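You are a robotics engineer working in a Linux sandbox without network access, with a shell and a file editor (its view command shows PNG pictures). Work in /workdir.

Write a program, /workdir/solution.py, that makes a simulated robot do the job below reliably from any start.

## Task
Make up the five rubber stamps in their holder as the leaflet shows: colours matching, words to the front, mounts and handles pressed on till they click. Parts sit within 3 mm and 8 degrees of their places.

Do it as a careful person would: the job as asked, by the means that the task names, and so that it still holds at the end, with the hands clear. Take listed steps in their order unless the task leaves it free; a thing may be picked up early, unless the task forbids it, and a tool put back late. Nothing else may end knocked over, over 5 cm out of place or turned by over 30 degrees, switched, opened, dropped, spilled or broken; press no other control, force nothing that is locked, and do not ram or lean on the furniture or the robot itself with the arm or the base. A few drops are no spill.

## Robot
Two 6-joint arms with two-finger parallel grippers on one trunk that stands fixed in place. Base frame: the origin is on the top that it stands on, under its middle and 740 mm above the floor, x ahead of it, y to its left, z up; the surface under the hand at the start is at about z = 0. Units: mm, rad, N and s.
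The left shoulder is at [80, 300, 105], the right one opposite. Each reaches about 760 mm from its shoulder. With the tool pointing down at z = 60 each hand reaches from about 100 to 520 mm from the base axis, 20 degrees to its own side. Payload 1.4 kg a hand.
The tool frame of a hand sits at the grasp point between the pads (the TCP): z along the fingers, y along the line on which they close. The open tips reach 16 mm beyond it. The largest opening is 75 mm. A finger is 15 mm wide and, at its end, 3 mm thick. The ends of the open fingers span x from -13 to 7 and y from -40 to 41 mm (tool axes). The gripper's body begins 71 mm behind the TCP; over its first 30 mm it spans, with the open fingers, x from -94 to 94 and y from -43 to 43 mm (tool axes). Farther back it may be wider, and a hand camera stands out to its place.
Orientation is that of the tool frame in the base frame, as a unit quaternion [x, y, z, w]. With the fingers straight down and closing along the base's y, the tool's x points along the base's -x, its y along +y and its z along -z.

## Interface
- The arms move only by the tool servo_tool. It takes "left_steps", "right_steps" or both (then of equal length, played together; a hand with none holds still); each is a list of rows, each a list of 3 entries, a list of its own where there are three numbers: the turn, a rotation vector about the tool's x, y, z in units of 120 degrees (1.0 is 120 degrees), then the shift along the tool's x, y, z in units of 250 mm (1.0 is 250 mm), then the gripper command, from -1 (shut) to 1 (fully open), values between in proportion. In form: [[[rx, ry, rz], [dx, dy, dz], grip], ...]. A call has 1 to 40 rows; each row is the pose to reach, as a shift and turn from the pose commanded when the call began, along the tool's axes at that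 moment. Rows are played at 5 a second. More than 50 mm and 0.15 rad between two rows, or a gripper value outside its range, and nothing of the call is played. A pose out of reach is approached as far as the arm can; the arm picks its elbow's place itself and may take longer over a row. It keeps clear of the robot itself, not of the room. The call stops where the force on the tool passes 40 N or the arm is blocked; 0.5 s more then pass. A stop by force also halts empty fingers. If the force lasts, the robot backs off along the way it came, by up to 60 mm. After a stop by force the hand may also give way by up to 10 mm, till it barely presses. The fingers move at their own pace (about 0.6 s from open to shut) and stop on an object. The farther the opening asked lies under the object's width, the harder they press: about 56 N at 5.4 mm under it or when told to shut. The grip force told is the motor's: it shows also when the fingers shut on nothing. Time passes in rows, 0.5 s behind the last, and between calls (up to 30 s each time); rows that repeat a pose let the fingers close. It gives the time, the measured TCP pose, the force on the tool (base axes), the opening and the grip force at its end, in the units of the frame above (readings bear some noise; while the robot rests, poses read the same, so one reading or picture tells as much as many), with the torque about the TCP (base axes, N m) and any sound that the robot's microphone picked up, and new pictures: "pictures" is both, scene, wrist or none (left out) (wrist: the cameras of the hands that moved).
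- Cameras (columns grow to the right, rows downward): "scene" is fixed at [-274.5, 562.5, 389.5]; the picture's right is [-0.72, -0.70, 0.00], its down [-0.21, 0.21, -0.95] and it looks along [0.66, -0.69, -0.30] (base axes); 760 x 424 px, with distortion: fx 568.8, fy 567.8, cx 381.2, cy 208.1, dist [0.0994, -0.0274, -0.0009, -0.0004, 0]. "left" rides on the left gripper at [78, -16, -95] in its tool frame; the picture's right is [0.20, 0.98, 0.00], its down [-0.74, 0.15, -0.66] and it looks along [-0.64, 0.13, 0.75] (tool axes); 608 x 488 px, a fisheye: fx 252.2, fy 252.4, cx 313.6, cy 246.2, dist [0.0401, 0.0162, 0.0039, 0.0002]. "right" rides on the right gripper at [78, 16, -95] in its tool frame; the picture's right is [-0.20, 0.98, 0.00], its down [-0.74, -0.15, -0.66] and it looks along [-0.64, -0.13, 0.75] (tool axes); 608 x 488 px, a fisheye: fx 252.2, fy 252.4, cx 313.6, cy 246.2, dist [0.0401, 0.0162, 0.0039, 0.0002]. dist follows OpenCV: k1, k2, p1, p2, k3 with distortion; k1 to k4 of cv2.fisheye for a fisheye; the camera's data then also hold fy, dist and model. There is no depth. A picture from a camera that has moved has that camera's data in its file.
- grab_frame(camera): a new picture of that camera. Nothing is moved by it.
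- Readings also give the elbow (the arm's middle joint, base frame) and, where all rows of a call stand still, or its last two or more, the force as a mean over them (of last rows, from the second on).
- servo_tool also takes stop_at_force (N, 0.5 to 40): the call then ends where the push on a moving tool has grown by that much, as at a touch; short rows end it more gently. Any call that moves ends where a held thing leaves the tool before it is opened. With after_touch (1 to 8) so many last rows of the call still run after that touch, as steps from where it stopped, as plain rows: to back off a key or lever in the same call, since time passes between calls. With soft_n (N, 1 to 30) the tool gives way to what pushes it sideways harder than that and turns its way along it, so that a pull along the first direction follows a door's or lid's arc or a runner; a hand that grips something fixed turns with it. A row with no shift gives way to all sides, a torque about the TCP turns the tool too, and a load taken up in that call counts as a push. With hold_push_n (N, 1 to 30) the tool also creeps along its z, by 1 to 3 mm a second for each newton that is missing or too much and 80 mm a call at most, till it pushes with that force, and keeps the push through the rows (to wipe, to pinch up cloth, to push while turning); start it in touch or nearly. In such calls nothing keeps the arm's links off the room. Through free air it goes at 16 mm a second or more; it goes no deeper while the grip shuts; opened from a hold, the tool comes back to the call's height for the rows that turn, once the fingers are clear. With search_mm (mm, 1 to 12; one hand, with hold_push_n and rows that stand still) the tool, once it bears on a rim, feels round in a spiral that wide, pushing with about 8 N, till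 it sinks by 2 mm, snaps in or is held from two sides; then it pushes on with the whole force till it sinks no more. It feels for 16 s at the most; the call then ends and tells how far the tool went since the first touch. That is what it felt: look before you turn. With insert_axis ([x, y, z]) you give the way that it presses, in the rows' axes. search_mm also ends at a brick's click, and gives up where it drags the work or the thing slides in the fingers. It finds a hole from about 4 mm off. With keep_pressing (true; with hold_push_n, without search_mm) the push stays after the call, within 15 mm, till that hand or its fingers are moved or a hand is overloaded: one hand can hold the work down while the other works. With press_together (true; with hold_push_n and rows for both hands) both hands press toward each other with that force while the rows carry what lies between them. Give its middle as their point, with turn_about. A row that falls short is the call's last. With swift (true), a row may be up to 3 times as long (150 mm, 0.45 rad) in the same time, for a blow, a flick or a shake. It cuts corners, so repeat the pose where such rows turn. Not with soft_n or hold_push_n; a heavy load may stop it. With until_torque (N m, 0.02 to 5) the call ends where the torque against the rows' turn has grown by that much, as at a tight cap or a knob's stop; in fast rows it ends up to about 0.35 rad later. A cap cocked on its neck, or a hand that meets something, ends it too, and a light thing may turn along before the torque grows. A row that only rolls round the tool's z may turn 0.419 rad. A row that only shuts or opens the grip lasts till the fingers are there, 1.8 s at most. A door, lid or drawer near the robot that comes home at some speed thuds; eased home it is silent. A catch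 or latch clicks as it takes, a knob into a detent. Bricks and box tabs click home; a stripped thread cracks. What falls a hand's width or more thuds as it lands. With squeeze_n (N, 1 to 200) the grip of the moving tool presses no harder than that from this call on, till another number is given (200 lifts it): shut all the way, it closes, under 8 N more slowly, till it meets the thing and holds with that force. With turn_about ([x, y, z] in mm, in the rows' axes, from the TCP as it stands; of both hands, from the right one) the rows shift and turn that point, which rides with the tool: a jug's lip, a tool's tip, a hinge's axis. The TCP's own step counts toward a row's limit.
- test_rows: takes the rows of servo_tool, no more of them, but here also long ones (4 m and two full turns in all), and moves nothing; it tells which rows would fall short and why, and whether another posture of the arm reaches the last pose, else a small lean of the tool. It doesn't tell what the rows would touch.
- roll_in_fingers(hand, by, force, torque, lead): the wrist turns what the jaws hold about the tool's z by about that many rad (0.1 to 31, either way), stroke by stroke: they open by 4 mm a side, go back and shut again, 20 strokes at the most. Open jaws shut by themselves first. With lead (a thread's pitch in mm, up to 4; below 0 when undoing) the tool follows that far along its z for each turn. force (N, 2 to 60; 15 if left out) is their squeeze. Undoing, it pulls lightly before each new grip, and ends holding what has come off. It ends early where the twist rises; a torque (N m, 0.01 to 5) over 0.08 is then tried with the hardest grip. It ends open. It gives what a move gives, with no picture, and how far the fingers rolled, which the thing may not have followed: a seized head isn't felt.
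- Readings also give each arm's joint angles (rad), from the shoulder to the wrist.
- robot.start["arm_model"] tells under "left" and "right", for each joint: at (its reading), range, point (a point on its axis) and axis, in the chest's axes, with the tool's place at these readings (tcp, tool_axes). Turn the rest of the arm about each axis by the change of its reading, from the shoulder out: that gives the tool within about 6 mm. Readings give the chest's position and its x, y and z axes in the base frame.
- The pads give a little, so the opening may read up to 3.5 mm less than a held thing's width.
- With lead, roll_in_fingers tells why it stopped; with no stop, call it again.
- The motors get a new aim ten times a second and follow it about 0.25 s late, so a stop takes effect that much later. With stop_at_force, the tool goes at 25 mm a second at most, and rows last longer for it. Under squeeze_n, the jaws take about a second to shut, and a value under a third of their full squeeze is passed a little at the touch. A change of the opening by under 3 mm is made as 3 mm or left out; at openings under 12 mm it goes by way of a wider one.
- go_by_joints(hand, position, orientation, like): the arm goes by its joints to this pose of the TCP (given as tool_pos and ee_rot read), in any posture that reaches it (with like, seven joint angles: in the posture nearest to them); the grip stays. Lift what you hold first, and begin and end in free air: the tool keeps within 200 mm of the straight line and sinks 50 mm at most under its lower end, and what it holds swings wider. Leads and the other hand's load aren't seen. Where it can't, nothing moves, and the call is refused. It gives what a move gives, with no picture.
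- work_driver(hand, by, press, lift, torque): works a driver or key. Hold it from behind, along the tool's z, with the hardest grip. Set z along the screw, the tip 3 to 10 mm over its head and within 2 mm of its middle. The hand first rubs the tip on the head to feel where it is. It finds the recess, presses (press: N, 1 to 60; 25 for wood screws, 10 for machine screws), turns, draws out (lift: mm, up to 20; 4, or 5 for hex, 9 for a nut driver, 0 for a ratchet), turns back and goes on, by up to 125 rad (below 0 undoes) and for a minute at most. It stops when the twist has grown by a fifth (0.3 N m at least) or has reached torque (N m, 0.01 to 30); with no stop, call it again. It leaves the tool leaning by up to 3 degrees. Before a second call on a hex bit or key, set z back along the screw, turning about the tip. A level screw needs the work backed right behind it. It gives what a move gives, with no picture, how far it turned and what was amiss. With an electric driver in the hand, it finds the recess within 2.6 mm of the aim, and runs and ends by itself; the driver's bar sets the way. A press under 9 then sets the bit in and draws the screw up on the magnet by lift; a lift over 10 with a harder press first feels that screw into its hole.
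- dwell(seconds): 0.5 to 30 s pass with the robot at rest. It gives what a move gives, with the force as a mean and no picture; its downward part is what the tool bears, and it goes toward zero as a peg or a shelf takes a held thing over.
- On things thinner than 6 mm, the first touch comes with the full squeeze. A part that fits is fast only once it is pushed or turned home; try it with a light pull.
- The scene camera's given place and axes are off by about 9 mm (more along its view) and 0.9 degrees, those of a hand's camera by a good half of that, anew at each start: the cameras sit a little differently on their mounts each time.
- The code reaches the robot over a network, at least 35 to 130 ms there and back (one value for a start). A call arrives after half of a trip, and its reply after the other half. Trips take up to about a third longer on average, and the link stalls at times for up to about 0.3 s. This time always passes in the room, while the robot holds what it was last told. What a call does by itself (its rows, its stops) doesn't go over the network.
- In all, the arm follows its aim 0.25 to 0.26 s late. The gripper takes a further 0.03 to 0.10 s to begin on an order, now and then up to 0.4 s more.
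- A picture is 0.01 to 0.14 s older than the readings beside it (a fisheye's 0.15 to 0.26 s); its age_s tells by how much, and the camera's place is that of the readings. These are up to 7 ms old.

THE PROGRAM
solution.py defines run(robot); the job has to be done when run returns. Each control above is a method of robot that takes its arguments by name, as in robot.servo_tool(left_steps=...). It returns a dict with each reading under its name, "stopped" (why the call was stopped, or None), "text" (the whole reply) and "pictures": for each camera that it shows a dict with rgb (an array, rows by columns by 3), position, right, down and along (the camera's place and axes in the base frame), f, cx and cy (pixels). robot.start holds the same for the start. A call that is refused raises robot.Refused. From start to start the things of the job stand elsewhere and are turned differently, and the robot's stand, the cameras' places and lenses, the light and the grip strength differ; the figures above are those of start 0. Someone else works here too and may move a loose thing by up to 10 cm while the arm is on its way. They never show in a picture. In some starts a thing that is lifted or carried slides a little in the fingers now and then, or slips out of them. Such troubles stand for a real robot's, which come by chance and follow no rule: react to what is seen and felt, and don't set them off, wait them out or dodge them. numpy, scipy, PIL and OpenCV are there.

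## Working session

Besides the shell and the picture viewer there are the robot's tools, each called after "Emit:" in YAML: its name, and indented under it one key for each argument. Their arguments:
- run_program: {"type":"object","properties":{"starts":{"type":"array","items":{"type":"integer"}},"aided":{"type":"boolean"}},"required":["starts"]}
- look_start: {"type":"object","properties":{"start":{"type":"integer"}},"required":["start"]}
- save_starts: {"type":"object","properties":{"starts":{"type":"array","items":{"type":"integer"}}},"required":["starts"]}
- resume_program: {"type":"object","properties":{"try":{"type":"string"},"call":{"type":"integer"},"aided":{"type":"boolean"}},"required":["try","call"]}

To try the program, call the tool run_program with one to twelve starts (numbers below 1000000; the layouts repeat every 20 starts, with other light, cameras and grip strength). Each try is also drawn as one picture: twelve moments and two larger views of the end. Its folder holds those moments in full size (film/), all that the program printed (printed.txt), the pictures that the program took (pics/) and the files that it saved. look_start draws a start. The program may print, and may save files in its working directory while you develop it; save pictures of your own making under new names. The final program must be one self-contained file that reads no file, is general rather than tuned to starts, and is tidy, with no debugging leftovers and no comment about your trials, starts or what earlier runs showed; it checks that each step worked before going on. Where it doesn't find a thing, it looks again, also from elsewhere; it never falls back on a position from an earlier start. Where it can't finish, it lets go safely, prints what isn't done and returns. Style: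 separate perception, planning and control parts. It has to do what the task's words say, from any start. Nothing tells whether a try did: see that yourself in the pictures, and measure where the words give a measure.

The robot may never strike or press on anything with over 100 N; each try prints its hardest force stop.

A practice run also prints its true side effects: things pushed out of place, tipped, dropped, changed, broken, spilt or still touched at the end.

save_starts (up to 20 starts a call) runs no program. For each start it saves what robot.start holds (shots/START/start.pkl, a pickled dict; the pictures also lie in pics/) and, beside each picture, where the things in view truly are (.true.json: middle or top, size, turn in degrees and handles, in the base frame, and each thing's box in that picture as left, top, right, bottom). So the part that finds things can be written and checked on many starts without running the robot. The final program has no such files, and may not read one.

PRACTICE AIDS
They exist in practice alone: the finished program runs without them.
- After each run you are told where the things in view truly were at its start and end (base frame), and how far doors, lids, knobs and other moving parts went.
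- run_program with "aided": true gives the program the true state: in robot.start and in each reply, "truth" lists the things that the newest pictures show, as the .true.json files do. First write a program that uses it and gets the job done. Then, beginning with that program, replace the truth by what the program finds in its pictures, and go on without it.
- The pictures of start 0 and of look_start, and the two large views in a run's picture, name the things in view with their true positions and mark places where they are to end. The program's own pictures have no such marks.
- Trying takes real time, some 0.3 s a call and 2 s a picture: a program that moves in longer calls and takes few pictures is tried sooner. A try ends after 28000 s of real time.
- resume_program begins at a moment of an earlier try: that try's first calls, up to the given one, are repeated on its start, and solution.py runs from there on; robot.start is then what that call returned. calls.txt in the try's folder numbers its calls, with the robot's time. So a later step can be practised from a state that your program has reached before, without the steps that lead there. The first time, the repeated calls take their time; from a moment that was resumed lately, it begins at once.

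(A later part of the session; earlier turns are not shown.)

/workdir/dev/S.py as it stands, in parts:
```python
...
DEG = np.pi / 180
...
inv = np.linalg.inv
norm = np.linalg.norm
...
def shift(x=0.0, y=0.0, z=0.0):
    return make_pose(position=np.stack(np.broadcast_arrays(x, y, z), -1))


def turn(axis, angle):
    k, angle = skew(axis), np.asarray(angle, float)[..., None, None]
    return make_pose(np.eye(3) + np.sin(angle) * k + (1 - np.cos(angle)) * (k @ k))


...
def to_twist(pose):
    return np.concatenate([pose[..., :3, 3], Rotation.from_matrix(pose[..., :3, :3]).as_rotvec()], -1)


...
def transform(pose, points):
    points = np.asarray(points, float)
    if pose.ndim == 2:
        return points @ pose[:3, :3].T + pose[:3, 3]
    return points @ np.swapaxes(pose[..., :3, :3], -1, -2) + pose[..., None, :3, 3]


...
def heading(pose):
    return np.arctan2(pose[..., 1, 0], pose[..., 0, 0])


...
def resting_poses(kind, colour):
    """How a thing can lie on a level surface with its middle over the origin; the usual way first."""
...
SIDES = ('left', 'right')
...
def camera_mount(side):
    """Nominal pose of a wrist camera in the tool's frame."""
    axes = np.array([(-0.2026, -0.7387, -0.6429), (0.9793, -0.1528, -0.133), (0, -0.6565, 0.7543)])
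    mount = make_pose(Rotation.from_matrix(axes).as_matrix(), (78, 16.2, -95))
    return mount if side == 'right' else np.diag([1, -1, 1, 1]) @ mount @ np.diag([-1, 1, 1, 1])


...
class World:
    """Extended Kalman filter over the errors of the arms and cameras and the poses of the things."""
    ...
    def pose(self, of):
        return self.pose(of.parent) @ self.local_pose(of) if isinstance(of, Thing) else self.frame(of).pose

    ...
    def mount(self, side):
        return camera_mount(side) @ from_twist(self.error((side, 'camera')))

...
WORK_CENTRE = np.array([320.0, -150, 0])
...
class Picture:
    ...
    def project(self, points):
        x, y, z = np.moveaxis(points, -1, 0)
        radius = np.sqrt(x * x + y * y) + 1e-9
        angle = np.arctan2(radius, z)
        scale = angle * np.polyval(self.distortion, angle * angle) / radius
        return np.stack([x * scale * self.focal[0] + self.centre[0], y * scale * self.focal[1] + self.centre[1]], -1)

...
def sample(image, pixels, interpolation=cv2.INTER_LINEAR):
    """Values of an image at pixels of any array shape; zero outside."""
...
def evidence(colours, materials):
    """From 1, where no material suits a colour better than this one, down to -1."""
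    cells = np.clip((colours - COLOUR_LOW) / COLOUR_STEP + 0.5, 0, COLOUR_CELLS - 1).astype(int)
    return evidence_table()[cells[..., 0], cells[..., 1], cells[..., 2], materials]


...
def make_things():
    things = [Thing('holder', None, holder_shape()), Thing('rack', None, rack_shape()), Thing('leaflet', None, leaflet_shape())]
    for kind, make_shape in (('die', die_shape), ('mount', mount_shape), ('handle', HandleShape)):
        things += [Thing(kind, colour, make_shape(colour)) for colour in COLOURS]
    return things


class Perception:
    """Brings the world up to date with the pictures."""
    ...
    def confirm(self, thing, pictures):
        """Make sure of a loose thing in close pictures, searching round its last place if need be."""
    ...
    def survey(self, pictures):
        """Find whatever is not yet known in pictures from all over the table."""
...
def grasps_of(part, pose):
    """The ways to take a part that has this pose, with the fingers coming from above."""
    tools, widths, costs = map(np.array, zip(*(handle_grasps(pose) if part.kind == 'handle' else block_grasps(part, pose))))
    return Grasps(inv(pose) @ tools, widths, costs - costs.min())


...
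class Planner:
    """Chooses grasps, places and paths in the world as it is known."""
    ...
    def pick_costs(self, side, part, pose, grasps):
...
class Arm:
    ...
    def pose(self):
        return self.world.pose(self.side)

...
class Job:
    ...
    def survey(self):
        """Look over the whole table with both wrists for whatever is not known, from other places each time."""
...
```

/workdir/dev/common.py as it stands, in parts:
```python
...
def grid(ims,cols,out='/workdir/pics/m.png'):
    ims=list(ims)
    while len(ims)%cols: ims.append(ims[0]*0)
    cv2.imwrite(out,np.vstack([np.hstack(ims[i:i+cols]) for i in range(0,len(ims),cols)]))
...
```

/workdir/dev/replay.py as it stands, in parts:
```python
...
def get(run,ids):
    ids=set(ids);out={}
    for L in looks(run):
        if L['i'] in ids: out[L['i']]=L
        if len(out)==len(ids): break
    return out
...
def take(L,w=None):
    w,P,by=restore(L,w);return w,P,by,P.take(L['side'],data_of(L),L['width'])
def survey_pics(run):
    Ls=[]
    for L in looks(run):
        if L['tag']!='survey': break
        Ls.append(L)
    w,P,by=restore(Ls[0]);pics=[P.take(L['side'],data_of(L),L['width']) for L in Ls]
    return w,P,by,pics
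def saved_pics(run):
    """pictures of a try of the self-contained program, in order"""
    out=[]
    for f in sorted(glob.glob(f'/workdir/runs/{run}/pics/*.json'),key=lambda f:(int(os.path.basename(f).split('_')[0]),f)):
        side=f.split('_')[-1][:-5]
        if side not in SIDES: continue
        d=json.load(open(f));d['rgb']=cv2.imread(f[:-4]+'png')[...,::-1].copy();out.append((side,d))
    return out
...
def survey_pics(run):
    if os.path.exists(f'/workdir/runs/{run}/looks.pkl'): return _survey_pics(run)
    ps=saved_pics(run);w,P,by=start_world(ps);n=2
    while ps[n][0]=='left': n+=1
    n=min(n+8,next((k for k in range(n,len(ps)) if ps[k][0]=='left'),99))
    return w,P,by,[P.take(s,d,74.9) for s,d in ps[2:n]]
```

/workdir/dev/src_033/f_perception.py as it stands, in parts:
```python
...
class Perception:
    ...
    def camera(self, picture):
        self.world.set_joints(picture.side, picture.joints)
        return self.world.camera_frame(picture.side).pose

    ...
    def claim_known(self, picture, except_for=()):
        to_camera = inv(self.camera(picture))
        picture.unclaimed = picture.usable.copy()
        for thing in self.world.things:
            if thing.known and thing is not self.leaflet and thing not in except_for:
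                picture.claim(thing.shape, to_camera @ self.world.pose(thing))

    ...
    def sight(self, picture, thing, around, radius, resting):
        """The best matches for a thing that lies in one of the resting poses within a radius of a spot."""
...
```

View /workdir/runs/034_start132/film.png

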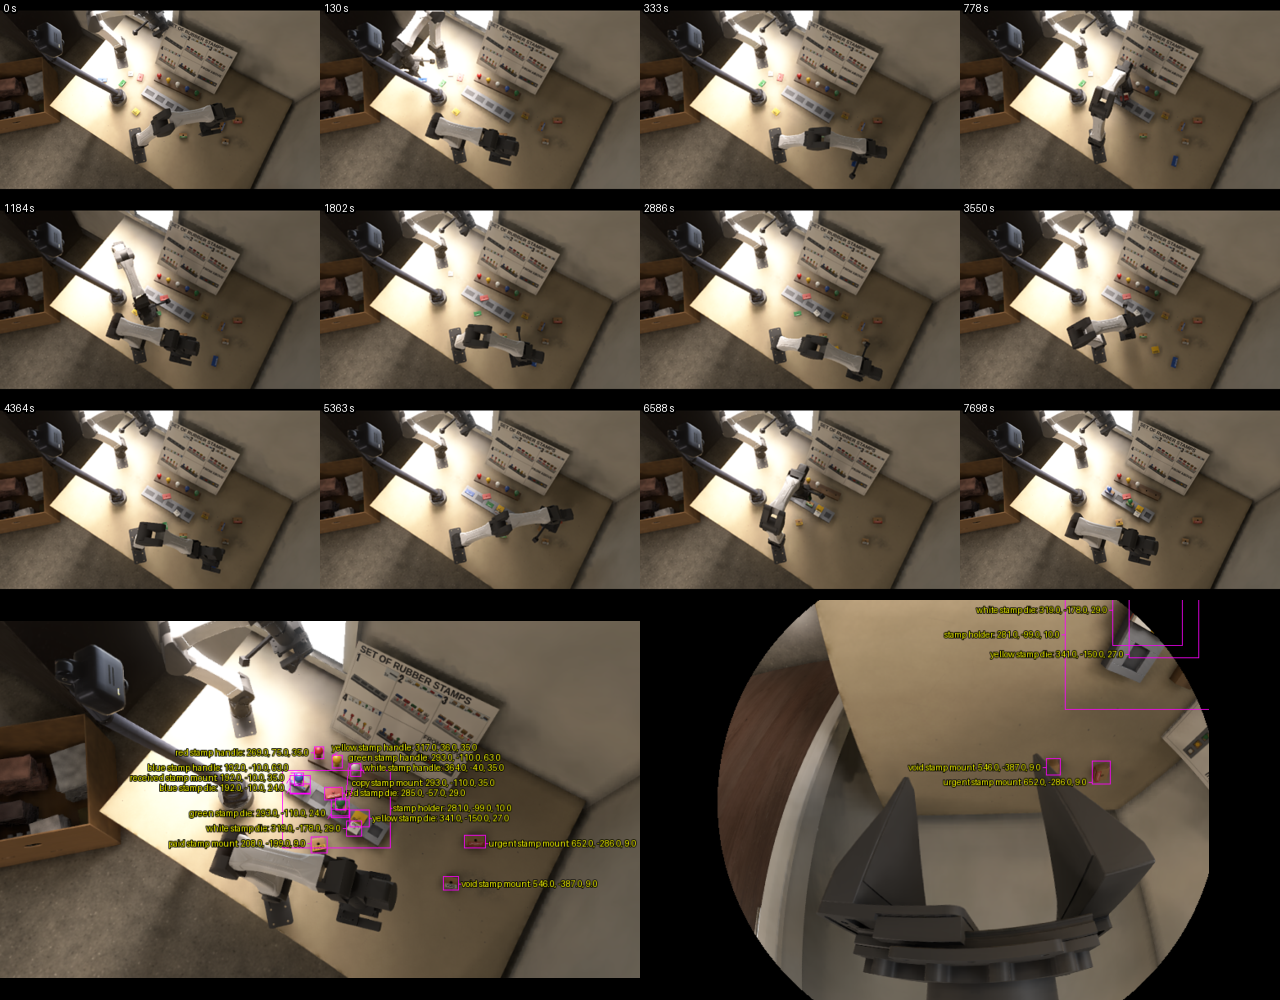

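```bash
cd /workdir/dev && cat > sheet.py <<'E'
from replay import *
run=sys.argv[1];ims=[]
for n in sys.argv[3:]:
    f=glob.glob(f'/workdir/runs/{run}/pics/{int(n[:-1]):03d}_{n[-1]}*.png')[0];im=cv2.imread(f)[::-1,::-1].copy();k=float(sys.argv[2])
    im=cv2.resize(im,None,fx=k,fy=k,interpolation=cv2.INTER_AREA);cv2.putText(im,n,(5,18),0,.6,(0,255,0),2);ims.append(im)
grid(ims,int(1600//ims[0].shape[1]))
E
python sheet.py 034_start132 0.65 7l 12l 16l 34l 2>/dev/null; python sheet.py 034_start132 0.65 7l 12l 16l 37l 53r 58r 62r 72r; sed -n 178,400p ../src/f_perception.py
```

```text
        return self.world.correct(lambda: self.world.frame(part).seen_from(self.world.frame(part.parent)),
                                  level, rows, np.zeros(6))

    def confirm(self, thing, pictures):
        """Make sure of a loose thing in close pictures, searching round its last place if need be."""
        picture, around = pictures[-1], self.world.middle(thing)
        seen = self.follow_all(picture, [self.holder] if thing is self.holder else [self.holder, thing])
        if thing.sure and seen[thing] > 0 and self.lettering(picture, thing) > -0.2:
            return True
        if thing.parent is self.rack:
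            if seen[thing] <= 0 and self.find(self.rack, [picture], self.world.middle(self.rack), 140):
                seen[thing] = self.follow(picture, thing)
            thing.sure = seen[thing] > 0
        else:
            thing.sure = False
        if not (thing.sure or thing.tumbled):
            thing.sure = self.find(thing, [picture], around, 160) > 0 and self.bears_out(picture, thing)
        if not thing.sure and thing in self.parts and len(pictures) > 1:
            before = self.world.save()
            self.find_fallen(thing, pictures[-3:], around)
            self.find(thing, pictures[-3:], around, 160, any_way_up=True)
            if sum(self.bears_out(picture, thing) for picture in pictures[-3:]) < 2:
                self.world.restore(before)
            else:
                thing.sure, thing.tumbled = True, True
        return thing.sure

    def bears_out(self, picture, thing):
        """Whether a close picture shows a thing's edges, and not another part's colour in place of its own."""
        agreement = self.colours_agree(picture, thing)
        rivals = (self.colours_agree(picture, thing, repainted=colour) for colour in COLOURS[:4])
        if thing in self.parts and agreement < max(rivals) - 0.25:
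            return False
        return self.follow(picture, thing, DIM_SHARE if agreement > 0.3 else MATCH_SHARE) > 0

    def doubt(self, thing):
        """Forget where a thing is, and also whatever it may have been mixed up with."""
        for other in self.parts:
            if not other.sure and (other.colour == thing.colour or other.kind == thing.kind == 'mount'):
                self.world.forget(other)
        self.world.forget(thing)
        if thing.kind == 'handle':
            self.rack.sure = False

    def colours_agree(self, picture, thing, pose=None, repainted=None):
        """How well the picture has a thing's colours where it should be, from -1 to 1. A mount's label counts double."""
        pose = inv(self.camera(picture)) @ (self.world.pose(thing) if pose is None else pose)
        point, area, material = thing.shape.surface(inv(pose)[:3, 3])
        if thing in self.parts:
            own = material == MATERIALS.index(thing.paint)
            area, material = area * (1 + own[:, None]), np.where(own, MATERIALS.index(repainted or thing.paint), material)
        mask = ~self.blockers(picture, thing).hide(np.zeros(3), transform(pose, point))
        if not mask.any():
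            return 0.0
        in_sight = select(Patches(point, area, material), mask)
        return float(colour_score(picture, in_sight, pose[None], picture.unclaimed)[0] * mask.mean())

    def spills_over(self, picture, thing, pose=None):
        """How far a part's colour goes on round it, from 0 to 1, as it does on a wall or a sheet of paper."""
        if thing not in self.parts:
            return 0.0
        middle = transform(self.world.pose(thing) if pose is None else pose, centre_of(thing.shape))
        ring = middle + 48 * turn(Z, np.arange(0, 360, 15) * DEG)[:, :3, 0]
        pixels = picture.project(transform(inv(self.camera(picture)), ring))
        alike = np.maximum(evidence(sample(picture.colour, pixels), MATERIALS.index(thing.paint)), 0)
        return float((alike * sample(picture.unclaimed, pixels)).mean())

    def keep_best(self, attempts, pictures, thing):
        """Of several ways to place a thing, keep the one that all pictures bear out best; returns how well, or zero."""
        before, outcomes = self.world.save(), []
        for attempt in attempts:
            attempt()
            support = sum(self.follow(picture, each) for each in self.world.with_riders(thing) for picture in pictures)
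            support += sum(10 * self.colours_agree(picture, thing) - 15 * self.spills_over(picture, thing)
                           + 3 * self.lettering(picture, thing) for picture in pictures)
            outcomes.append((support, self.world.save()))
            self.world.restore(before)
        support, after = max(outcomes, key=lambda outcome: outcome[0], default=(0, before))
        if support < 3:
            return 0.0
        self.world.restore(after)
        thing.support = support
        return support

    # ---- things that have to be found ----

    def claim_known(self, picture, except_for=()):
        to_camera = inv(self.camera(picture))
        picture.unclaimed = picture.usable.copy()
        for thing in self.world.things:
            if thing.known and thing is not self.leaflet and thing not in except_for:
                picture.claim(thing.shape, to_camera @ self.world.pose(thing))

    def likely_spots(self, picture, thing, around, radius):
        """Spots on the table where the picture has a blot of the thing's colours and size, and how clear each is."""
        camera, small = self.camera(picture), thing in self.parts
        step, window = (4, 5) if small else (12, 3)
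        offsets = np.arange(-radius - 40, radius + 40, step)
        spots = np.dstack(np.meshgrid(around[0] + offsets, around[1] + offsets, 12.0))
        pixels = picture.project(transform(inv(camera), spots))
        colours, unclaimed = sample(picture.colour, pixels), sample(picture.unclaimed, pixels)
        blot = likeness(colours, thing) * unclaimed
        if thing.kind == 'mount':
            blot = cv2.morphologyEx(blot, cv2.MORPH_CLOSE, np.ones((3, 3)))
        elif thing.paint == 'white':
            # Under glare the table looks white too, but it has no edges or lettering.
            detail = sample(cv2.morphologyEx(picture.rgb[..., 2], cv2.MORPH_GRADIENT, np.ones((3, 3))), pixels)
            blot *= np.clip(cv2.dilate(detail, np.ones((7, 7))) / 12 - 1, 0, 1)
        strength = cv2.blur(blot, (window, window))
        if small:
            strength -= cv2.blur(blot, (25, 25))
        bare = cv2.blur(np.maximum(evidence(colours, 0), 0) * unclaimed, (21, 21))
        keep = (strength > 0.25) & (bare > 0.1) & (norm(spots[..., :2] - around[:2], axis=-1) < radius)
        keep &= (norm(spots - camera[:3, 3], axis=-1) < 700) & (spots[..., 0] > TABLE_REAR)
        if small:
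            keep &= strength >= cv2.dilate(strength, np.ones((7, 7))) - 0.25
            keep &= np.min([norm(spots - base, axis=-1) for base in ARM_BASE.values()], axis=0) < 700
            keep &= norm(spots, axis=-1) > POST_RADIUS
            keep[1::2] = keep[:, 1::2] = False
        spots, strength = spots[keep], strength[keep]
        if self.leaflet.known:
            stand = Boxes([(self.world.pose(self.leaflet) @ box, half) for box, half in self.leaflet.shape.boxes])
            strength = strength * ~stand.hide(camera[:3, 3], spots)
        order = np.argsort(-strength)[:120 if small else 400]
        order = order[strength[order] > 0]
        return spots[order] * (1, 1, 0), strength[order]

    def sight(self, picture, thing, around, radius, resting):
        """The best matches for a thing that lies in one of the resting poses within a radius of a spot."""
        spots, strength = self.likely_spots(picture, thing, around, radius)
        if not len(spots):
            return []
        headings = turn(Z, np.arange(0, 360, 20 if thing in self.parts else 6) * DEG)
        poses = (make_pose(position=spots)[:, None, None] @ headings[:, None] @ np.array(resting)).reshape(-1, 4, 4)
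        patches = select(thing.shape.patches, slice(None, None, 1 + len(thing.shape.patches.point) // 80))
        to_camera = inv(self.camera(picture))
        scores = np.concatenate([colour_score(picture, patches, to_camera @ some, picture.unclaimed)
                                 for some in np.array_split(poses, 1 + len(poses) // 2000)])
        scores += 0.5 * np.repeat(strength - strength.max(), len(poses) // len(spots)) * (thing in self.parts)
        sightings, centres = [], transform(poses, centre_of(thing.shape)[None])[:, 0]
        floor = max(0.05, scores.max() - 0.3)
        while len(sightings) < 3 + len(resting) and scores.max() > floor:
            best = scores.argmax()
            twins = poses[best] @ turn(Z, np.arange(0, 360, {'die': 90, 'rack': 180}.get(thing.kind, 360)) * DEG)
            guesses = twins[:2] if thing.kind == 'die' and poses[best][2, 2] > 0.9 else twins[:1]
            sightings.append(max((self.examine(picture, thing, guess) for guess in guesses), key=lambda sighting: sighting.score))
            alike = (poses[:, None, :3, :3] * twins[:, :3, :3]).sum((2, 3)).max(1) > 1 + 2 * np.cos(50 * DEG)
            scores[alike & (norm(centres - centres[best], axis=1) < (25 if thing in self.parts else 50))] = -1
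        return sightings

    def examine(self, picture, thing, pose):
        """Fit a thing near a guessed pose, leaving the world as it is."""
        camera, blockers = self.camera(picture), self.blockers(picture, thing)
        guess = Frame(pose, np.zeros((6, len(self.world.state)))).seen_from(self.world.camera_frame(picture.side))
        freedom = spread((6, 6, 0.3), (0.2, 0.2, 10 if thing in self.parts else 3))
        covariance = self.world.uncertainty(guess) + in_own_axes(pose, freedom)
        samples = 200 if thing in self.parts else 700
        found = search_pose(picture, thing.shape, guess.pose, covariance, blockers, picture.unclaimed, samples)
        fit = fit_edges(picture, thing.shape, found, (guess.pose, 4 * covariance), blockers, (3, 3, 2, 2))
        if fit:
            found = fit.pose
        word = word_side(picture, thing, found) if thing.kind == 'die' and pose[2, 2] > 0.9 else 0
        if word < 0:
            found = found @ turn(Z, np.pi)
        score = (fit.matched / (fit.seen + 8) if fit else 0) + 0.1 * min(abs(word), 2)
        score += self.colours_agree(picture, thing, camera @ found) - self.spills_over(picture, thing, camera @ found) / 2
        return Sighting(picture, camera @ found, score)

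    def adopt(self, thing, sighting, resting):
        """Enter a sighted thing into the world, lying on the table."""
        picture, seen = sighting.picture, inv(self.camera(sighting.picture)) @ sighting.pose
        if thing not in self.parts and thing.known and self.world.pose(thing)[:3, 0] @ sighting.pose[:3, 0] < 0:
            sighting, seen = sighting._replace(pose=sighting.pose @ turn(Z, np.pi)), seen @ turn(Z, np.pi)
        self.world.put(thing, None, settled(thing, sighting.pose, resting), ON_TABLE)
        self.world.unsettle(thing, spread((0, 0, 0.4), (0.5, 0.5, 0)) * (thing.kind == 'handle'))
        predict = self.predictor(picture, thing)
        frame, blockers = predict(), self.blockers(picture, thing)
        fit = fit_edges(picture, thing.shape, seen, (frame.pose, self.world.uncertainty(frame)), blockers, (3, 2, 2))
        if not (fit and fit.matched > MATCH_SHARE * fit.seen and self.world.correct(predict, fit.pose, fit.rows, fit.values, 30)):
            self.world.put(thing, None, thing.anchor, ON_TABLE / 25)

    def find(self, thing, pictures, around=WORK_CENTRE, radius=650, any_way_up=False):
        """Search the pictures for a thing that lies on the table. Returns how well it was seen, or zero."""
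        resting = resting_poses(thing.kind, thing.colour)[:None if any_way_up else 1]
        for picture in pictures:
            self.claim_known(picture, self.world.with_riders(thing))
        sightings = [sighting for picture in pictures for sighting in self.sight(picture, thing, around, radius, resting)
                     if sighting.score > 0.5 and not self.is_ruled_out(thing, sighting.pose)]
        weight = 0.2 if thing in self.parts else 0.5
        sightings.sort(key=lambda sighting: -sighting.score
                       - weight * sum(self.colours_agree(picture, thing, sighting.pose) for picture in pictures))
        attempts = [partial(self.adopt, thing, sighting, resting) for sighting in sightings[:4 if thing in self.parts else 7]]
        if thing.kind == 'handle':
            attempts += [partial(self.stand_in_rack, thing, hole) for hole in self.world.free_holes()
                         if norm((self.world.pose(self.rack) @ hole)[:2, 3] - around[:2]) < radius]
        return self.keep_best(attempts + [lambda: None] * thing.known, pictures, thing)

    def likely_centres(self, part, pictures, around):
        """Points near a spot, just over the table or a known thing, that have the part's colours in all the pictures."""
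        offsets = np.arange(-200, 201, 5.0)
        points = np.stack(np.meshgrid(around[0] + offsets, around[1] + offsets, np.arange(6, 90, 6.0)), -1).reshape(-1, 3)
        strength = np.zeros(len(points))
        for picture in pictures:
            blot = likeness(picture.colour, part) * picture.unclaimed
            blot = cv2.GaussianBlur(blot, (0, 0), 6) - cv2.GaussianBlur(blot, (0, 0), 40)
            strength += sample(blot, picture.project(transform(inv(self.camera(picture)), points)))
        points, centres = points[np.argsort(-strength)[:1500]], []
        room = np.minimum(Boxes(self.world.boxes([part])).distance(points), points[:, 2])
        for point in points[(room > 2) & (room < 40)]:
            gaps = norm(np.reshape(centres, (-1, 3)) - point, axis=1)
            if len(centres) < 24 and (gaps > 6.5).all() and (gaps < 40).sum() < 9:
                centres.append(point)
        return np.reshape(centres, (-1, 3))

    def likely_tumbles(self, part, pictures, centres):
        """The poses round these centres, any way up, in which the part best covers its colours in all the pictures."""
        views = [(picture, inv(self.camera(picture))) for picture in pictures]
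        patches = select(part.shape.patches, slice(None, None, 1 + len(part.shape.patches.point) // 90))
        to_origin, round_part = shift(*-centre_of(part.shape)), part.kind == 'handle'
        marks = 20 * (Z[None] if round_part else np.eye(3))

        def rate(poses):
            return np.concatenate([sum(colour_areas(picture, patches, to_camera @ some @ to_origin, picture.unclaimed)[1]
```

View /workdir/pics/m.png

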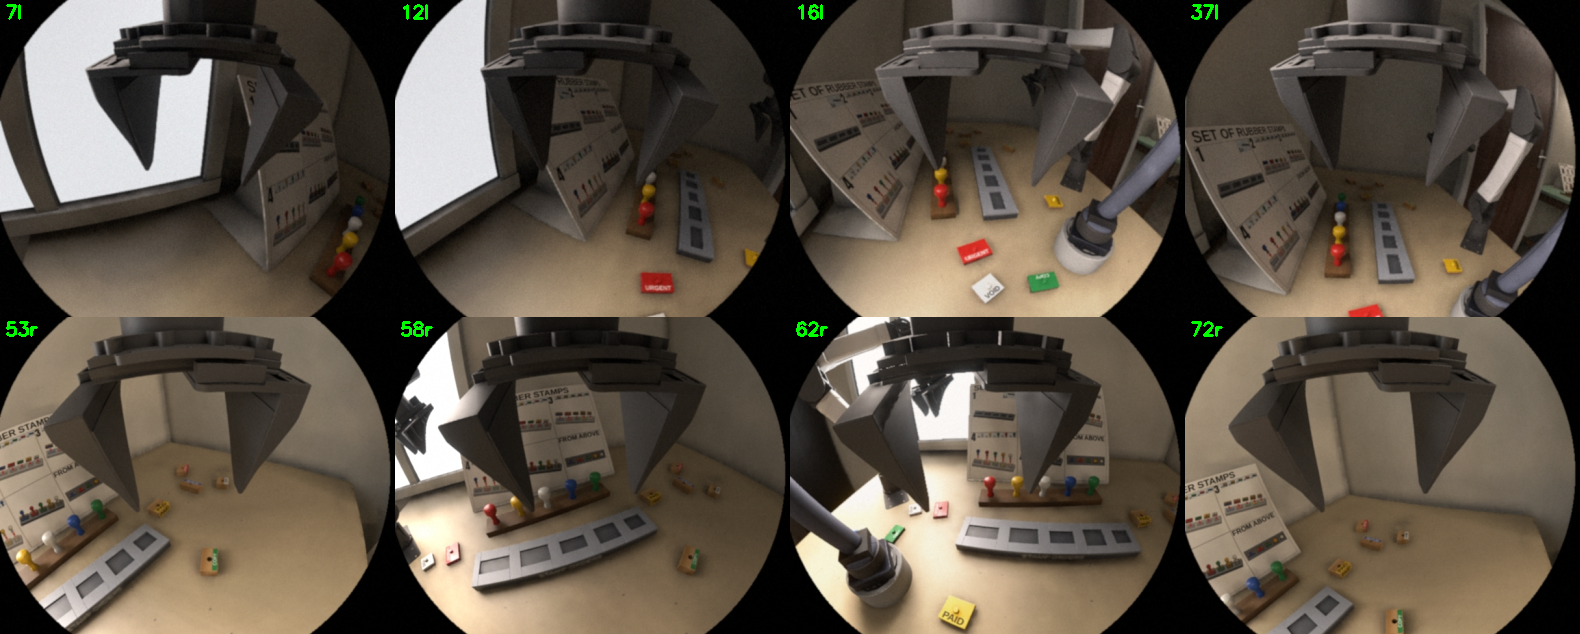

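```bash
cd /workdir/dev && grep -n "    def survey" -A62 ../src/f_perception.py | cut -d- -f2- | head -75; cat > t132.py <<'E'
from replay import *
w,P,by,pics=survey_pics(sys.argv[1])
print(P.finger_fits,[ (s,np.round(to_twist(inv(camera_mount(s))@w.mount(s))*[1,1,1,57,57,57],1)) for s in SIDES])
H=P.holder;resting=resting_poses(H.kind,H.colour)[:1]
for i,p in enumerate(pics):
    P.claim_known(p)
    ss=P.sight(p,H,WORK_CENTRE,650,resting)
    print(i,p.side,[(round(s.score,2),np.round(s.pose[:3,3]).astype(int).tolist(),round(heading(s.pose)/DEG)) for s in ss if s.score>.3])
E
OMP_NUM_THREADS=1 python t132.py 034_start132
```

```text
505:    def survey(self, pictures):
        """Find whatever is not yet known in pictures from all over the table."""
        by_side = {side: [picture for picture in pictures if picture.side == side] for side in SIDES}
        if not self.holder.known and self.find(self.holder, by_side['right']):
            attempts = [partial(self.follow, picture, self.holder) for picture in by_side['left']]
            self.keep_best(attempts, by_side['left'], self.holder)
            self.holder.sure = True
        if not self.holder.known:
            return
        if not self.leaflet.known:
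            self.find_leaflet(by_side['right'])
        for picture in pictures:
            picture.relate_to_table(self.camera(picture), Boxes(self.world.boxes()))
        if not self.rack.sure:
            self.find_rack(by_side['right'])
        for picture in pictures:
            self.follow_all(picture)
        sought = [part for part in self.parts if not part.known]
        self.find_clearest_first([part for part in sought if part.kind == 'mount'], pictures)
        for colour in COLOURS:
            self.find_alike([part for part in sought if part.colour == colour and part.kind != 'mount'], pictures)
        for part in sought:
            if part.support < FIRM_SUPPORT and part.colour != 'white':
                self.find_washed_out(part, pictures)

    def find_clearest_first(self, parts, pictures):
        """Find parts that differ in little but their labels; the one that a place suits best gets it."""
        before, supports = self.world.save(), {}
        for part in parts:
            supports[part] = self.find(part, pictures, any_way_up=part.tumbled)
            self.world.restore(before)
        for part in sorted(parts, key=supports.get, reverse=True):
            self.find(part, pictures, any_way_up=part.tumbled)

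    def find_alike(self, parts, pictures):
        """Find parts of one colour, which may be taken for each other, in the order that suits the pictures best."""
        before, outcomes = self.world.save(), []
        for order in permutations(parts):
            self.world.restore(before)
            outcomes.append((sum(self.find(part, pictures, any_way_up=part.tumbled) for part in order), self.world.save()))
        self.world.restore(max(outcomes, key=lambda outcome: outcome[0])[1])

    def find_washed_out(self, part, pictures):
        """A part that mirrors a window or a lamp looks white; take it to be such a thing if that is seen better."""
        before, shape, support = self.world.save(), part.shape, part.support
        self.world.forget(part)
        part.paint, part.shape = 'white', shape.repainted(part.colour, 'white')
        if self.find(part, pictures, any_way_up=part.tumbled) > max(support, FIRM_SUPPORT / 2):
            part.paint, part.shape = part.colour, shape
        else:
            self.world.restore(before)


def sits_in(part, pose, seat, height=2.5):
    """Whether a pose of a part is that of its seat, or at most so far over it."""
    offset = inv(seat) @ pose
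    return (norm(offset[:2, 3]) < 2.7 and -2.5 < offset[2, 3] < height and tilt(offset) < 4.5 * DEG
            and (part.kind == 'handle' or abs(heading(offset)) < 6 * DEG))


def settled(thing, pose, resting):
    """The resting pose on the table that is nearest to a pose."""
    rest = min(resting, key=lambda rest: abs(tilt(rest) - tilt(pose)) if thing.kind == 'handle' else -rest[2, :3] @ pose[2, :3])
{'left': 10, 'right': 9} [('left', array([ 2.4, -1.1,  3.9, -0.4,  0.3,  0.2])), ('right', array([-1.5,  5. , 13.7,  0.4, -0. ,  0.2]))]
0 left []
1 left [(1.15, [274, -115, -8], 133), (1.45, [265, -102, -4], -47), (1.24, [269, -120, -23], -49), (0.9, [249, -86, -9], 132)]
2 left [(1.61, [271, -102, -6], -47), (1.3, [281, -108, 6], 133), (1.32, [270, -96, 4], 133), (1.56, [280, -119, -16], -48)]
3 left [(1.42, [287, -121, -10], 133), (1.6, [275, -107, -6], -47), (1.58, [288, -123, -14], -48), (1.33, [273, -101, 2], 133)]
4 left [(1.19, [133, -436, 87], 111), (1.12, [105, -414, 58], -67), (0.94, [90, -349, 64], 106), (0.74, [37, -281, -2], -80)]
5 left [(1.39, [291, -120, -5], 133), (1.6, [282, -114, -12], -47), (1.63, [284, -121, -17], -47), (1.25, [275, -101, -2], 133)]
6 left [(1.07, [266, -109, -8], -48), (0.82, [272, -99, 6], 136), (0.93, [260, -124, -27], 129), (0.45, [218, -51, 0], -48)]
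7 left [(1.41, [282, -109, -8], 133), (1.66, [274, -99, -6], -47), (0.93, [67, -401, 25], 94), (1.66, [282, -112, -15], -47)]
8 left []
9 right [(0.95, [716, -597, -5], -132), (0.92, [683, -618, 0], 51), (0.93, [695, -609, -2], -129), (0.92, [700, -623, -8], 48)]
10 right [(1.38, [682, -679, -4], -135), (1.46, [675, -688, -4], 45), (1.47, [677, -688, -5], 44), (1.35, [674, -688, -3], -133)]
11 right [(1.22, [610, -746, -1], 43), (1.22, [583, -753, 5], -144), (1.14, [617, -732, 1], 32), (1.21, [618, -737, -2], -150)]
12 right [(1.47, [287, -95, 6], -45), (1.12, [313, -102, -9], 139), (0.89, [348, -134, -10], -47), (1.08, [297, -79, -12], 133)]
13 right [(1.49, [284, -87, 8], -45), (1.14, [316, -85, -15], 134), (1.17, [308, -88, -9], -41), (1.24, [298, -82, -7], -50)]
14 right [(1.12, [362, -124, -11], -47), (1.09, [411, -170, -13], -46), (1.19, [310, -82, -6], -47), (1.02, [427, -187, -12], 134)]
15 right [(1.27, [615, -753, -5], 48), (1.31, [624, -728, 0], -135), (1.29, [635, -730, -4], 44), (1.33, [637, -733, -6], -136)]
16 right [(1.34, [747, -614, -4], -136), (1.27, [687, -668, -2], -136), (1.34, [675, -693, -7], 46), (1.36, [732, -643, -8], 43)]
```

```bash
cd /workdir/dev && python sheet.py 034_start135 0.65 27l 31l 398r 402r 406r 509r 517r 534r
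```

```text
(no output)
```

View /workdir/pics/m.png

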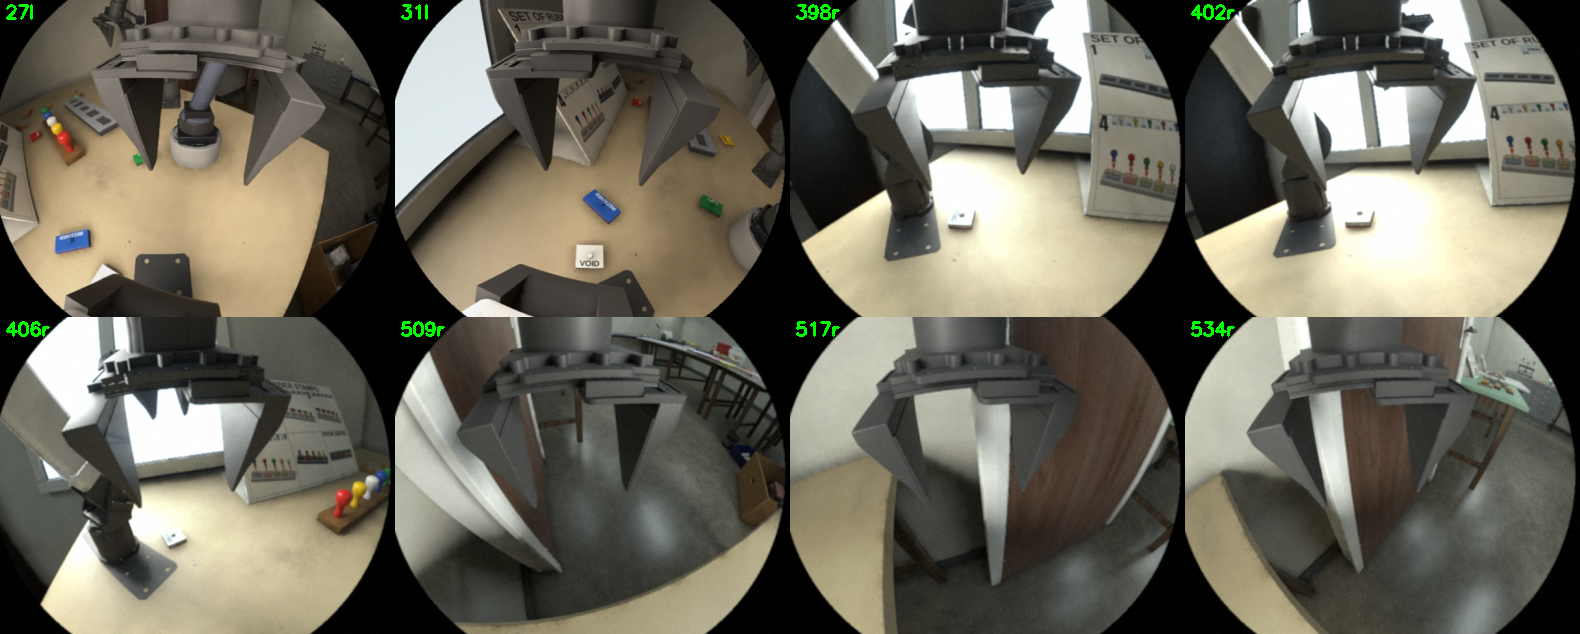

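```bash
cd /workdir/dev && cat > t135.py <<'E'
from replay import *
run='034_start135'
w,P,by,pics=survey_pics(run);P.survey(pics)
t=by['white die'];print(np.round(w.pose(t)[:3,3],1),heading(w.pose(t))/DEG,t.support)
pickle.dump((w.state,w.covariance,dict(w.joints),[(x.name,x.parent if not isinstance(x.parent,Thing) else x.parent.name,x.anchor,x.sure) for x in w.things],P.finger_fits),open('/tmp/w135.pkl','wb'))
E
cat > t135b.py <<'E'
from replay import *
def load(fn):
    st,cov,j,th,ff=pickle.load(open(fn,'rb'));w=World(make_things(),j);by={t.name:t for t in w.things};w.state=st;w.covariance=cov
    for n,p,a,s in th: t=by[n];t.parent=by.get(p,p);t.anchor=a;t.sure=s
    P=Perception(w);P.finger_fits=ff;return w,P,by
if __name__=='__main__':
    w,P,by=load('/tmp/w135.pkl');t=by['white die'];pl=Planner(w)
    for x in P.parts: x.sure=x.sure or x.kind=='handle'
    def feas(pose):
        g=grasps_of(t,pose);return {s:(int(np.isfinite(c).sum()),round(float(c.min()),1)) for s in SIDES for c in [pl.pick_costs(s,t,pose,g)]}
    p0=w.pose(t);print('survey',np.round(p0[:3,3],1),feas(p0))
    ps=saved_pics('034_start135');fs=sorted([f for f in glob.glob('/workdir/runs/034_start135/pics/*.json') if f.split('_')[-1][:-5] in SIDES],key=lambda f:(int(os.path.basename(f).split('_')[0]),f))
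    idx={int(os.path.basename(f).split('_')[0]):k for k,f in enumerate(fs)}
    for n in (398,402,406):
        s,d=ps[idx[n]];pic=P.take(s,d,74.9);t.sure=False;print(n,P.confirm(t,[pic]),np.round(w.pose(t)[:3,3],1),round(heading(w.pose(t))/DEG),feas(w.pose(t)))
    for dx,dy in ((0,0),(-4,0),(0,4),(-4,4),(-8,8),(4,-4)):
        pose=shift(129+dx,241+dy,p0[2,3])@turn(Z,-115*DEG);print(dx,dy,feas(pose))
E
OMP_NUM_THREADS=1 python t135.py; OMP_NUM_THREADS=1 python t135b.py
```

```text
[128.9 242.8  -0. ] -114.55809987453117 12.47342362188291
survey [128.9 242.8  -0. ] {'left': (3, 8.8), 'right': (0, inf)}
398 True [125.7 250.5  -0. ] -25 {'left': (0, inf), 'right': (0, inf)}
402 False [125.6 250.7  -0. ] -25 {'left': (0, inf), 'right': (0, inf)}
406 True [129.6 249.1  -0. ] -25 {'left': (1, 39.5), 'right': (0, inf)}
0 0 {'left': (6, 5.2), 'right': (0, inf)}
-4 0 {'left': (3, 5.7), 'right': (0, inf)}
0 4 {'left': (6, 6.4), 'right': (0, inf)}
-4 4 {'left': (3, 6.6), 'right': (0, inf)}
-8 8 {'left': (0, inf), 'right': (0, inf)}
4 -4 {'left': (13, 3.6), 'right': (0, inf)}
```

```bash
cd /workdir && sed -n 1,135p src/e_vision.py
```

```text
# ======================================================================================
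# Perception: fitting a shape to a picture
# ======================================================================================

COLOUR_AXES = np.array([(1, -1, 0), (0, -1, 1), (1 / 3, 1 / 3, 1 / 3)], np.float32).T
COLOUR_LOW, COLOUR_STEP = np.array([-1.1, -1.4, -1.6]), np.array([0.016, 0.02, 0.15])
COLOUR_CELLS = np.array([145, 120, 18])
SWELLING = 0.4
WORK_CENTRE = np.array([320.0, -150, 0])

Fit = namedtuple('Fit', 'pose rows values matched seen')


class Picture:
    """A fisheye picture from a wrist camera."""

    def __init__(self, data):
        self.focal, self.centre = np.array([data['f'], data['fy']]), np.array([data['cx'], data['cy']])
        self.distortion = np.r_[np.array(data['dist'])[::-1], 1]
        axes = np.array([data['right'], data['down'], data['along']]).T
        self.read_pose = make_pose(Rotation.from_matrix(axes).as_matrix(), data['position'])
        self.rgb = cv2.GaussianBlur(data['rgb'].astype(np.float32), (0, 0), 0.6)
        rows, columns = np.indices(self.rgb.shape[:2])
        self.coarse_rays = self.ray(np.dstack([columns, rows])[4::8, 4::8])
        self.lens = (np.hypot(columns - self.centre[0], rows - self.centre[1]) < 293) & (rows > 2) & (rows < 370)
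        self.usable = self.lens.astype(np.float32)

    def project(self, points):
        x, y, z = np.moveaxis(points, -1, 0)
        radius = np.sqrt(x * x + y * y) + 1e-9
        angle = np.arctan2(radius, z)
        scale = angle * np.polyval(self.distortion, angle * angle) / radius
        return np.stack([x * scale * self.focal[0] + self.centre[0], y * scale * self.focal[1] + self.centre[1]], -1)

    def ray(self, pixels):
        plane = (pixels - self.centre) / self.focal
        angles = np.linspace(0, 1.6, 400)
        angle = np.interp(norm(plane, axis=-1), angles * np.polyval(self.distortion, angles ** 2), angles)
        return np.concatenate([unit(plane) * np.sin(angle)[..., None], np.cos(angle)[..., None]], -1)

    def mask_fingers(self, mount, opening):
        """Mark what the fingers cover as not usable."""
        covered = np.zeros(self.lens.shape, np.uint8)
        root = [(7.25, 0, -46), (-53.5, 20, -46)]
        pieces = (np.r_[FINGER_OUTLINE[:5], [(-22, 7.5, -12)]],
                  np.r_[FINGER_OUTLINE[[0, 4, 5]], root, [(7.25, 0, -12)]],
                  np.r_[FINGER_OUTLINE[[0, 5]], root, [(7.25, 27, -60), (7.25, 22, -75), (-70, 0, -75), (7.25, 0, -75)]])
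        for sign in (-1, 1):
            for piece in pieces:
                corners = transform(inv(mount), (piece + Y * opening / 2) * (1, sign, 1))
                share = np.linspace(0, 1, 6)[:, None, None, None]
                pixels = self.project(corners[:, None] * share + corners * (1 - share)).reshape(-1, 2)
                cv2.fillConvexPoly(covered, cv2.convexHull(np.round(pixels).astype(np.int32)), 1)
        covered = cv2.dilate(covered, np.ones((5, 5), np.uint8))
        self.usable = (self.lens & (covered == 0)).astype(np.float32)

    def relate_to_table(self, camera, boxes):
        """Express every pixel's colour against that of the bare table round it, whatever the light."""
        size = self.rgb.shape[1::-1]
        colour = np.log(self.rgb + 6) @ COLOUR_AXES
        coarse = cv2.resize(colour, None, fx=1 / 8, fy=1 / 8, interpolation=cv2.INTER_AREA)
        eye, rays = camera[:3, 3], self.coarse_rays @ camera[:3, :3].T
        spots = eye + rays * (eye[2] / np.maximum(-rays[..., 2:], 1e-3))
        bare = cv2.erode(self.usable, np.ones((9, 9)))[4::8, 4::8] > 0
        bare &= (norm(spots - WORK_CENTRE, axis=-1) < 800) & ~boxes.hide(eye, spots.reshape(-1, 3)).reshape(bare.shape)
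        likely = bare * np.exp(-(norm(spots - WORK_CENTRE, axis=-1) / 500) ** 4) / (1 + np.exp((coarse[..., 1] + 0.1) / 0.04))
        table = np.array([np.quantile(channel.ravel(), 0.5, weights=likely.ravel() + 1e-9, method='inverted_cdf')
                          for channel in np.moveaxis(coarse, -1, 0)])
        for tolerance, width in (((0.06, 0.12, 0.8), 5.0), ((0.04, 0.07, 0.35), 2.5)):
            weight = (bare * np.exp(-0.5 * (((coarse - table) / tolerance) ** 2).sum(-1)))[..., None]
            total = cv2.GaussianBlur(np.dstack([(coarse - table) * weight, weight]), (0, 0), width)
            table = table + total[..., :3] / (total[..., 3:] + 0.02)
        self.colour = (colour - cv2.resize(table, size, interpolation=cv2.INTER_LINEAR)).astype(np.float32)
        self.unclaimed = self.usable.copy()

    def claim(self, shape, pose):
        """Keep the pixels that a known thing accounts for out of the search for others."""
        pixels = self.project(transform(pose, shape.patches.point))
        inside = np.zeros(self.lens.shape, np.uint8)
        along = shape.patches.point[:, 0]
        for part in np.array_split(pixels[np.argsort(along)], 1 + int(np.ptp(along) / 90)):
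            cv2.fillConvexPoly(inside, cv2.convexHull(np.round(part).astype(np.int32)), 1)
        rows, columns = np.nonzero(cv2.dilate(inside, np.ones((9, 9), np.uint8)))
        own = evidence(self.colour[rows, columns][:, None], np.unique(shape.patches.material)).max(1) > -0.6
        self.unclaimed[rows[own], columns[own]] = 0

    @lru_cache(maxsize=4)
    def softened(self, width):
        return np.log(cv2.GaussianBlur(self.rgb, (0, 0), width) + 10)


def sample(image, pixels, interpolation=cv2.INTER_LINEAR):
    """Values of an image at pixels of any array shape; zero outside."""
    count = pixels.size // 2
    sheet = np.zeros((count // 256 + 1, 256, 2), np.float32)
    sheet.reshape(-1, 2)[:count] = pixels.reshape(-1, 2)
    values = cv2.remap(image, sheet, None, interpolation).reshape((-1,) + image.shape[2:])
    return values[:count].reshape(pixels.shape[:-1] + image.shape[2:])


@lru_cache(maxsize=1)
def evidence_table():
    grid = COLOUR_LOW + COLOUR_STEP * np.moveaxis(np.indices(COLOUR_CELLS, np.float32), 0, -1)
    suits = []
    for start, end, width, (darkest, brightest) in PALETTE.values():
        offset, line = grid[..., :2] - start, np.subtract(end, start)
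        share = np.clip(offset @ line / (line @ line), 0, 1)
        misfit = (norm(offset - share[..., None] * line, axis=-1) / width / (1 + 0.7 * share * (line @ line))) ** 2
        misfit += ((grid[..., 2] - np.clip(grid[..., 2], darkest, brightest)) / 0.2) ** 2
        suits.append((1 + misfit / 4) ** -3)
    suits = np.stack(suits, -1)
    return (2 * suits / np.maximum(suits.max(-1, keepdims=True), 0.1) - 1).astype(np.float32)


def evidence(colours, materials):
    """From 1, where no material suits a colour better than this one, down to -1."""
    cells = np.clip((colours - COLOUR_LOW) / COLOUR_STEP + 0.5, 0, COLOUR_CELLS - 1).astype(int)
    return evidence_table()[cells[..., 0], cells[..., 1], cells[..., 2], materials]


def colour_areas(picture, patches, poses, mask):
    """For each pose in the camera's frame: the area in sight, and how much more of it has the patches' colours than has not."""
    points = transform(poses, patches.point)
    area = np.maximum(-(unit(points) * (patches.area @ np.swapaxes(poses[:, :3, :3], 1, 2))).sum(-1), 0)
    pixels = picture.project(points)
    agreement = evidence(sample(picture.colour, pixels), patches.material) * sample(mask, pixels)
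    return area.sum(1), (area * agreement).sum(1)


def colour_score(picture, patches, poses, mask):
    """The same as a share, from -1 to 1."""
    area, agreeing = colour_areas(picture, patches, poses, mask)
    return agreeing / (area + 1e-9)
```

```bash
cd /workdir/dev && grep -n "def is_ruled_out" -A14 ../src/f_perception.py | cut -d- -f2-; grep -n "^PALETTE" -A14 ../src/b_shapes.py | cut -d- -f2- | cut -c1-130; cat > tmap.py <<'E'
from replay import *
from tsurvey import report
ims=[]
for run in sys.argv[1:]:
    w,P,by,pics=survey_pics(run)
    G=np.dstack(np.meshgrid(np.arange(-300,1000,10.),np.arange(-1000,700,10.),0.))
    yes=np.zeros(G.shape[:2]);seen=np.zeros(G.shape[:2])
    for p in pics:
        cam=P.camera(p);px=p.project(transform(inv(cam),G));u=sample(p.usable,px)*(norm(G-cam[:3,3],axis=-1)<800)
        ok=(evidence(sample(p.colour,px),0)>0)
        yes+=u*ok;seen+=u
    m=yes/np.maximum(seen,1);im=np.dstack([m,m,m*(seen>0)+(seen==0)*.4])*255
    im=cv2.resize(im.astype(np.uint8),None,fx=2,fy=2,interpolation=0)
    s=int(run.split('start')[1])%20
    for x,y in ((207,-710),(680,-680)): cv2.circle(im,(int((x+300)/5),int((y+1000)/5)),5,(0,255,255),1)
    im=im[::-1].copy();cv2.putText(im,run,(5,15),0,.5,(0,255,0));ims.append(im)
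grid(ims,6)
E
OMP_NUM_THREADS=1 python tmap.py 034_start135 034_start132 030_start106 029_start73 034_start129 034_start130 034_start131 034_start133 034_start134 034_start136 033_start119 033_start121
```

```text
435:    def is_ruled_out(self, thing, pose):
        """Whether something else is known to be there, or the thing is known not to be."""
        middle = transform(pose, centre_of(thing.shape)[None])
        return (Boxes(self.world.boxes(self.world.with_riders(thing))).distance(middle)[0] < 4
                or any(norm(middle - spot) < 25 for spot in thing.refuted))

    def find_leaflet(self, pictures):
        """Search the table for the leaflet's print, which faces the robot."""
        bearing, distance, across = np.meshgrid(np.arange(-60, 81, 4) * DEG, np.arange(200, 800, 11.0),
                                                np.arange(-600, 501, 30.0))
        poses = (turn(Z, bearing) @ shift(distance, across) @ turn(Z, -np.pi / 2)).reshape(-1, 4, 4)
        poses = poses[norm(poses[:, :3, 3] - WORK_CENTRE, axis=1) < 480]
        views = [(picture, inv(self.camera(picture))) for picture in pictures]
        scores = np.concatenate([sum(leaflet_score(picture, to_camera @ some, 2) for picture, to_camera in views)
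                                 for some in np.array_split(poses, 20)])
30:PALETTE = {
    'table': Material((0.0, 0.0), (0.01, -0.01), 0.028, (-0.6, 0.2)),
    'blue': Material((-0.16, 0.40), (-0.62, 0.86), 0.08, (-1.5, 0.3)),
    'red': Material((0.28, 0.08), (1.35, 0.0), 0.10, (-1.9, 0.3)),
    'green': Material((-0.22, -0.08), (-1.05, -0.40), 0.08, (-1.5, 0.3)),
    'yellow': Material((0.06, -0.36), (0.16, -1.50), 0.055, (-1.0, 0.4)),
    'white': Material((-0.04, 0.07), (-0.135, 0.28), 0.03, (-0.15, 0.8)),
    'wood': Material((0.085, -0.11), (0.17, -0.27), 0.032, (-0.7, 0.15)),
    'brown': Material((0.07, -0.03), (0.21, -0.24), 0.042, (-1.4, -0.3)),
    'slate': Material((-0.055, 0.10), (-0.135, 0.26), 0.028, (-0.5, 0.4)),
    'pocket': Material((-0.055, 0.10), (-0.135, 0.26), 0.028, (-0.9, -0.15)),
    'dark': Material((-0.06, 0.12), (0.10, 0.0), 0.07, (-2.5, -0.7)),
}
MATERIALS = tuple(PALETTE)
```

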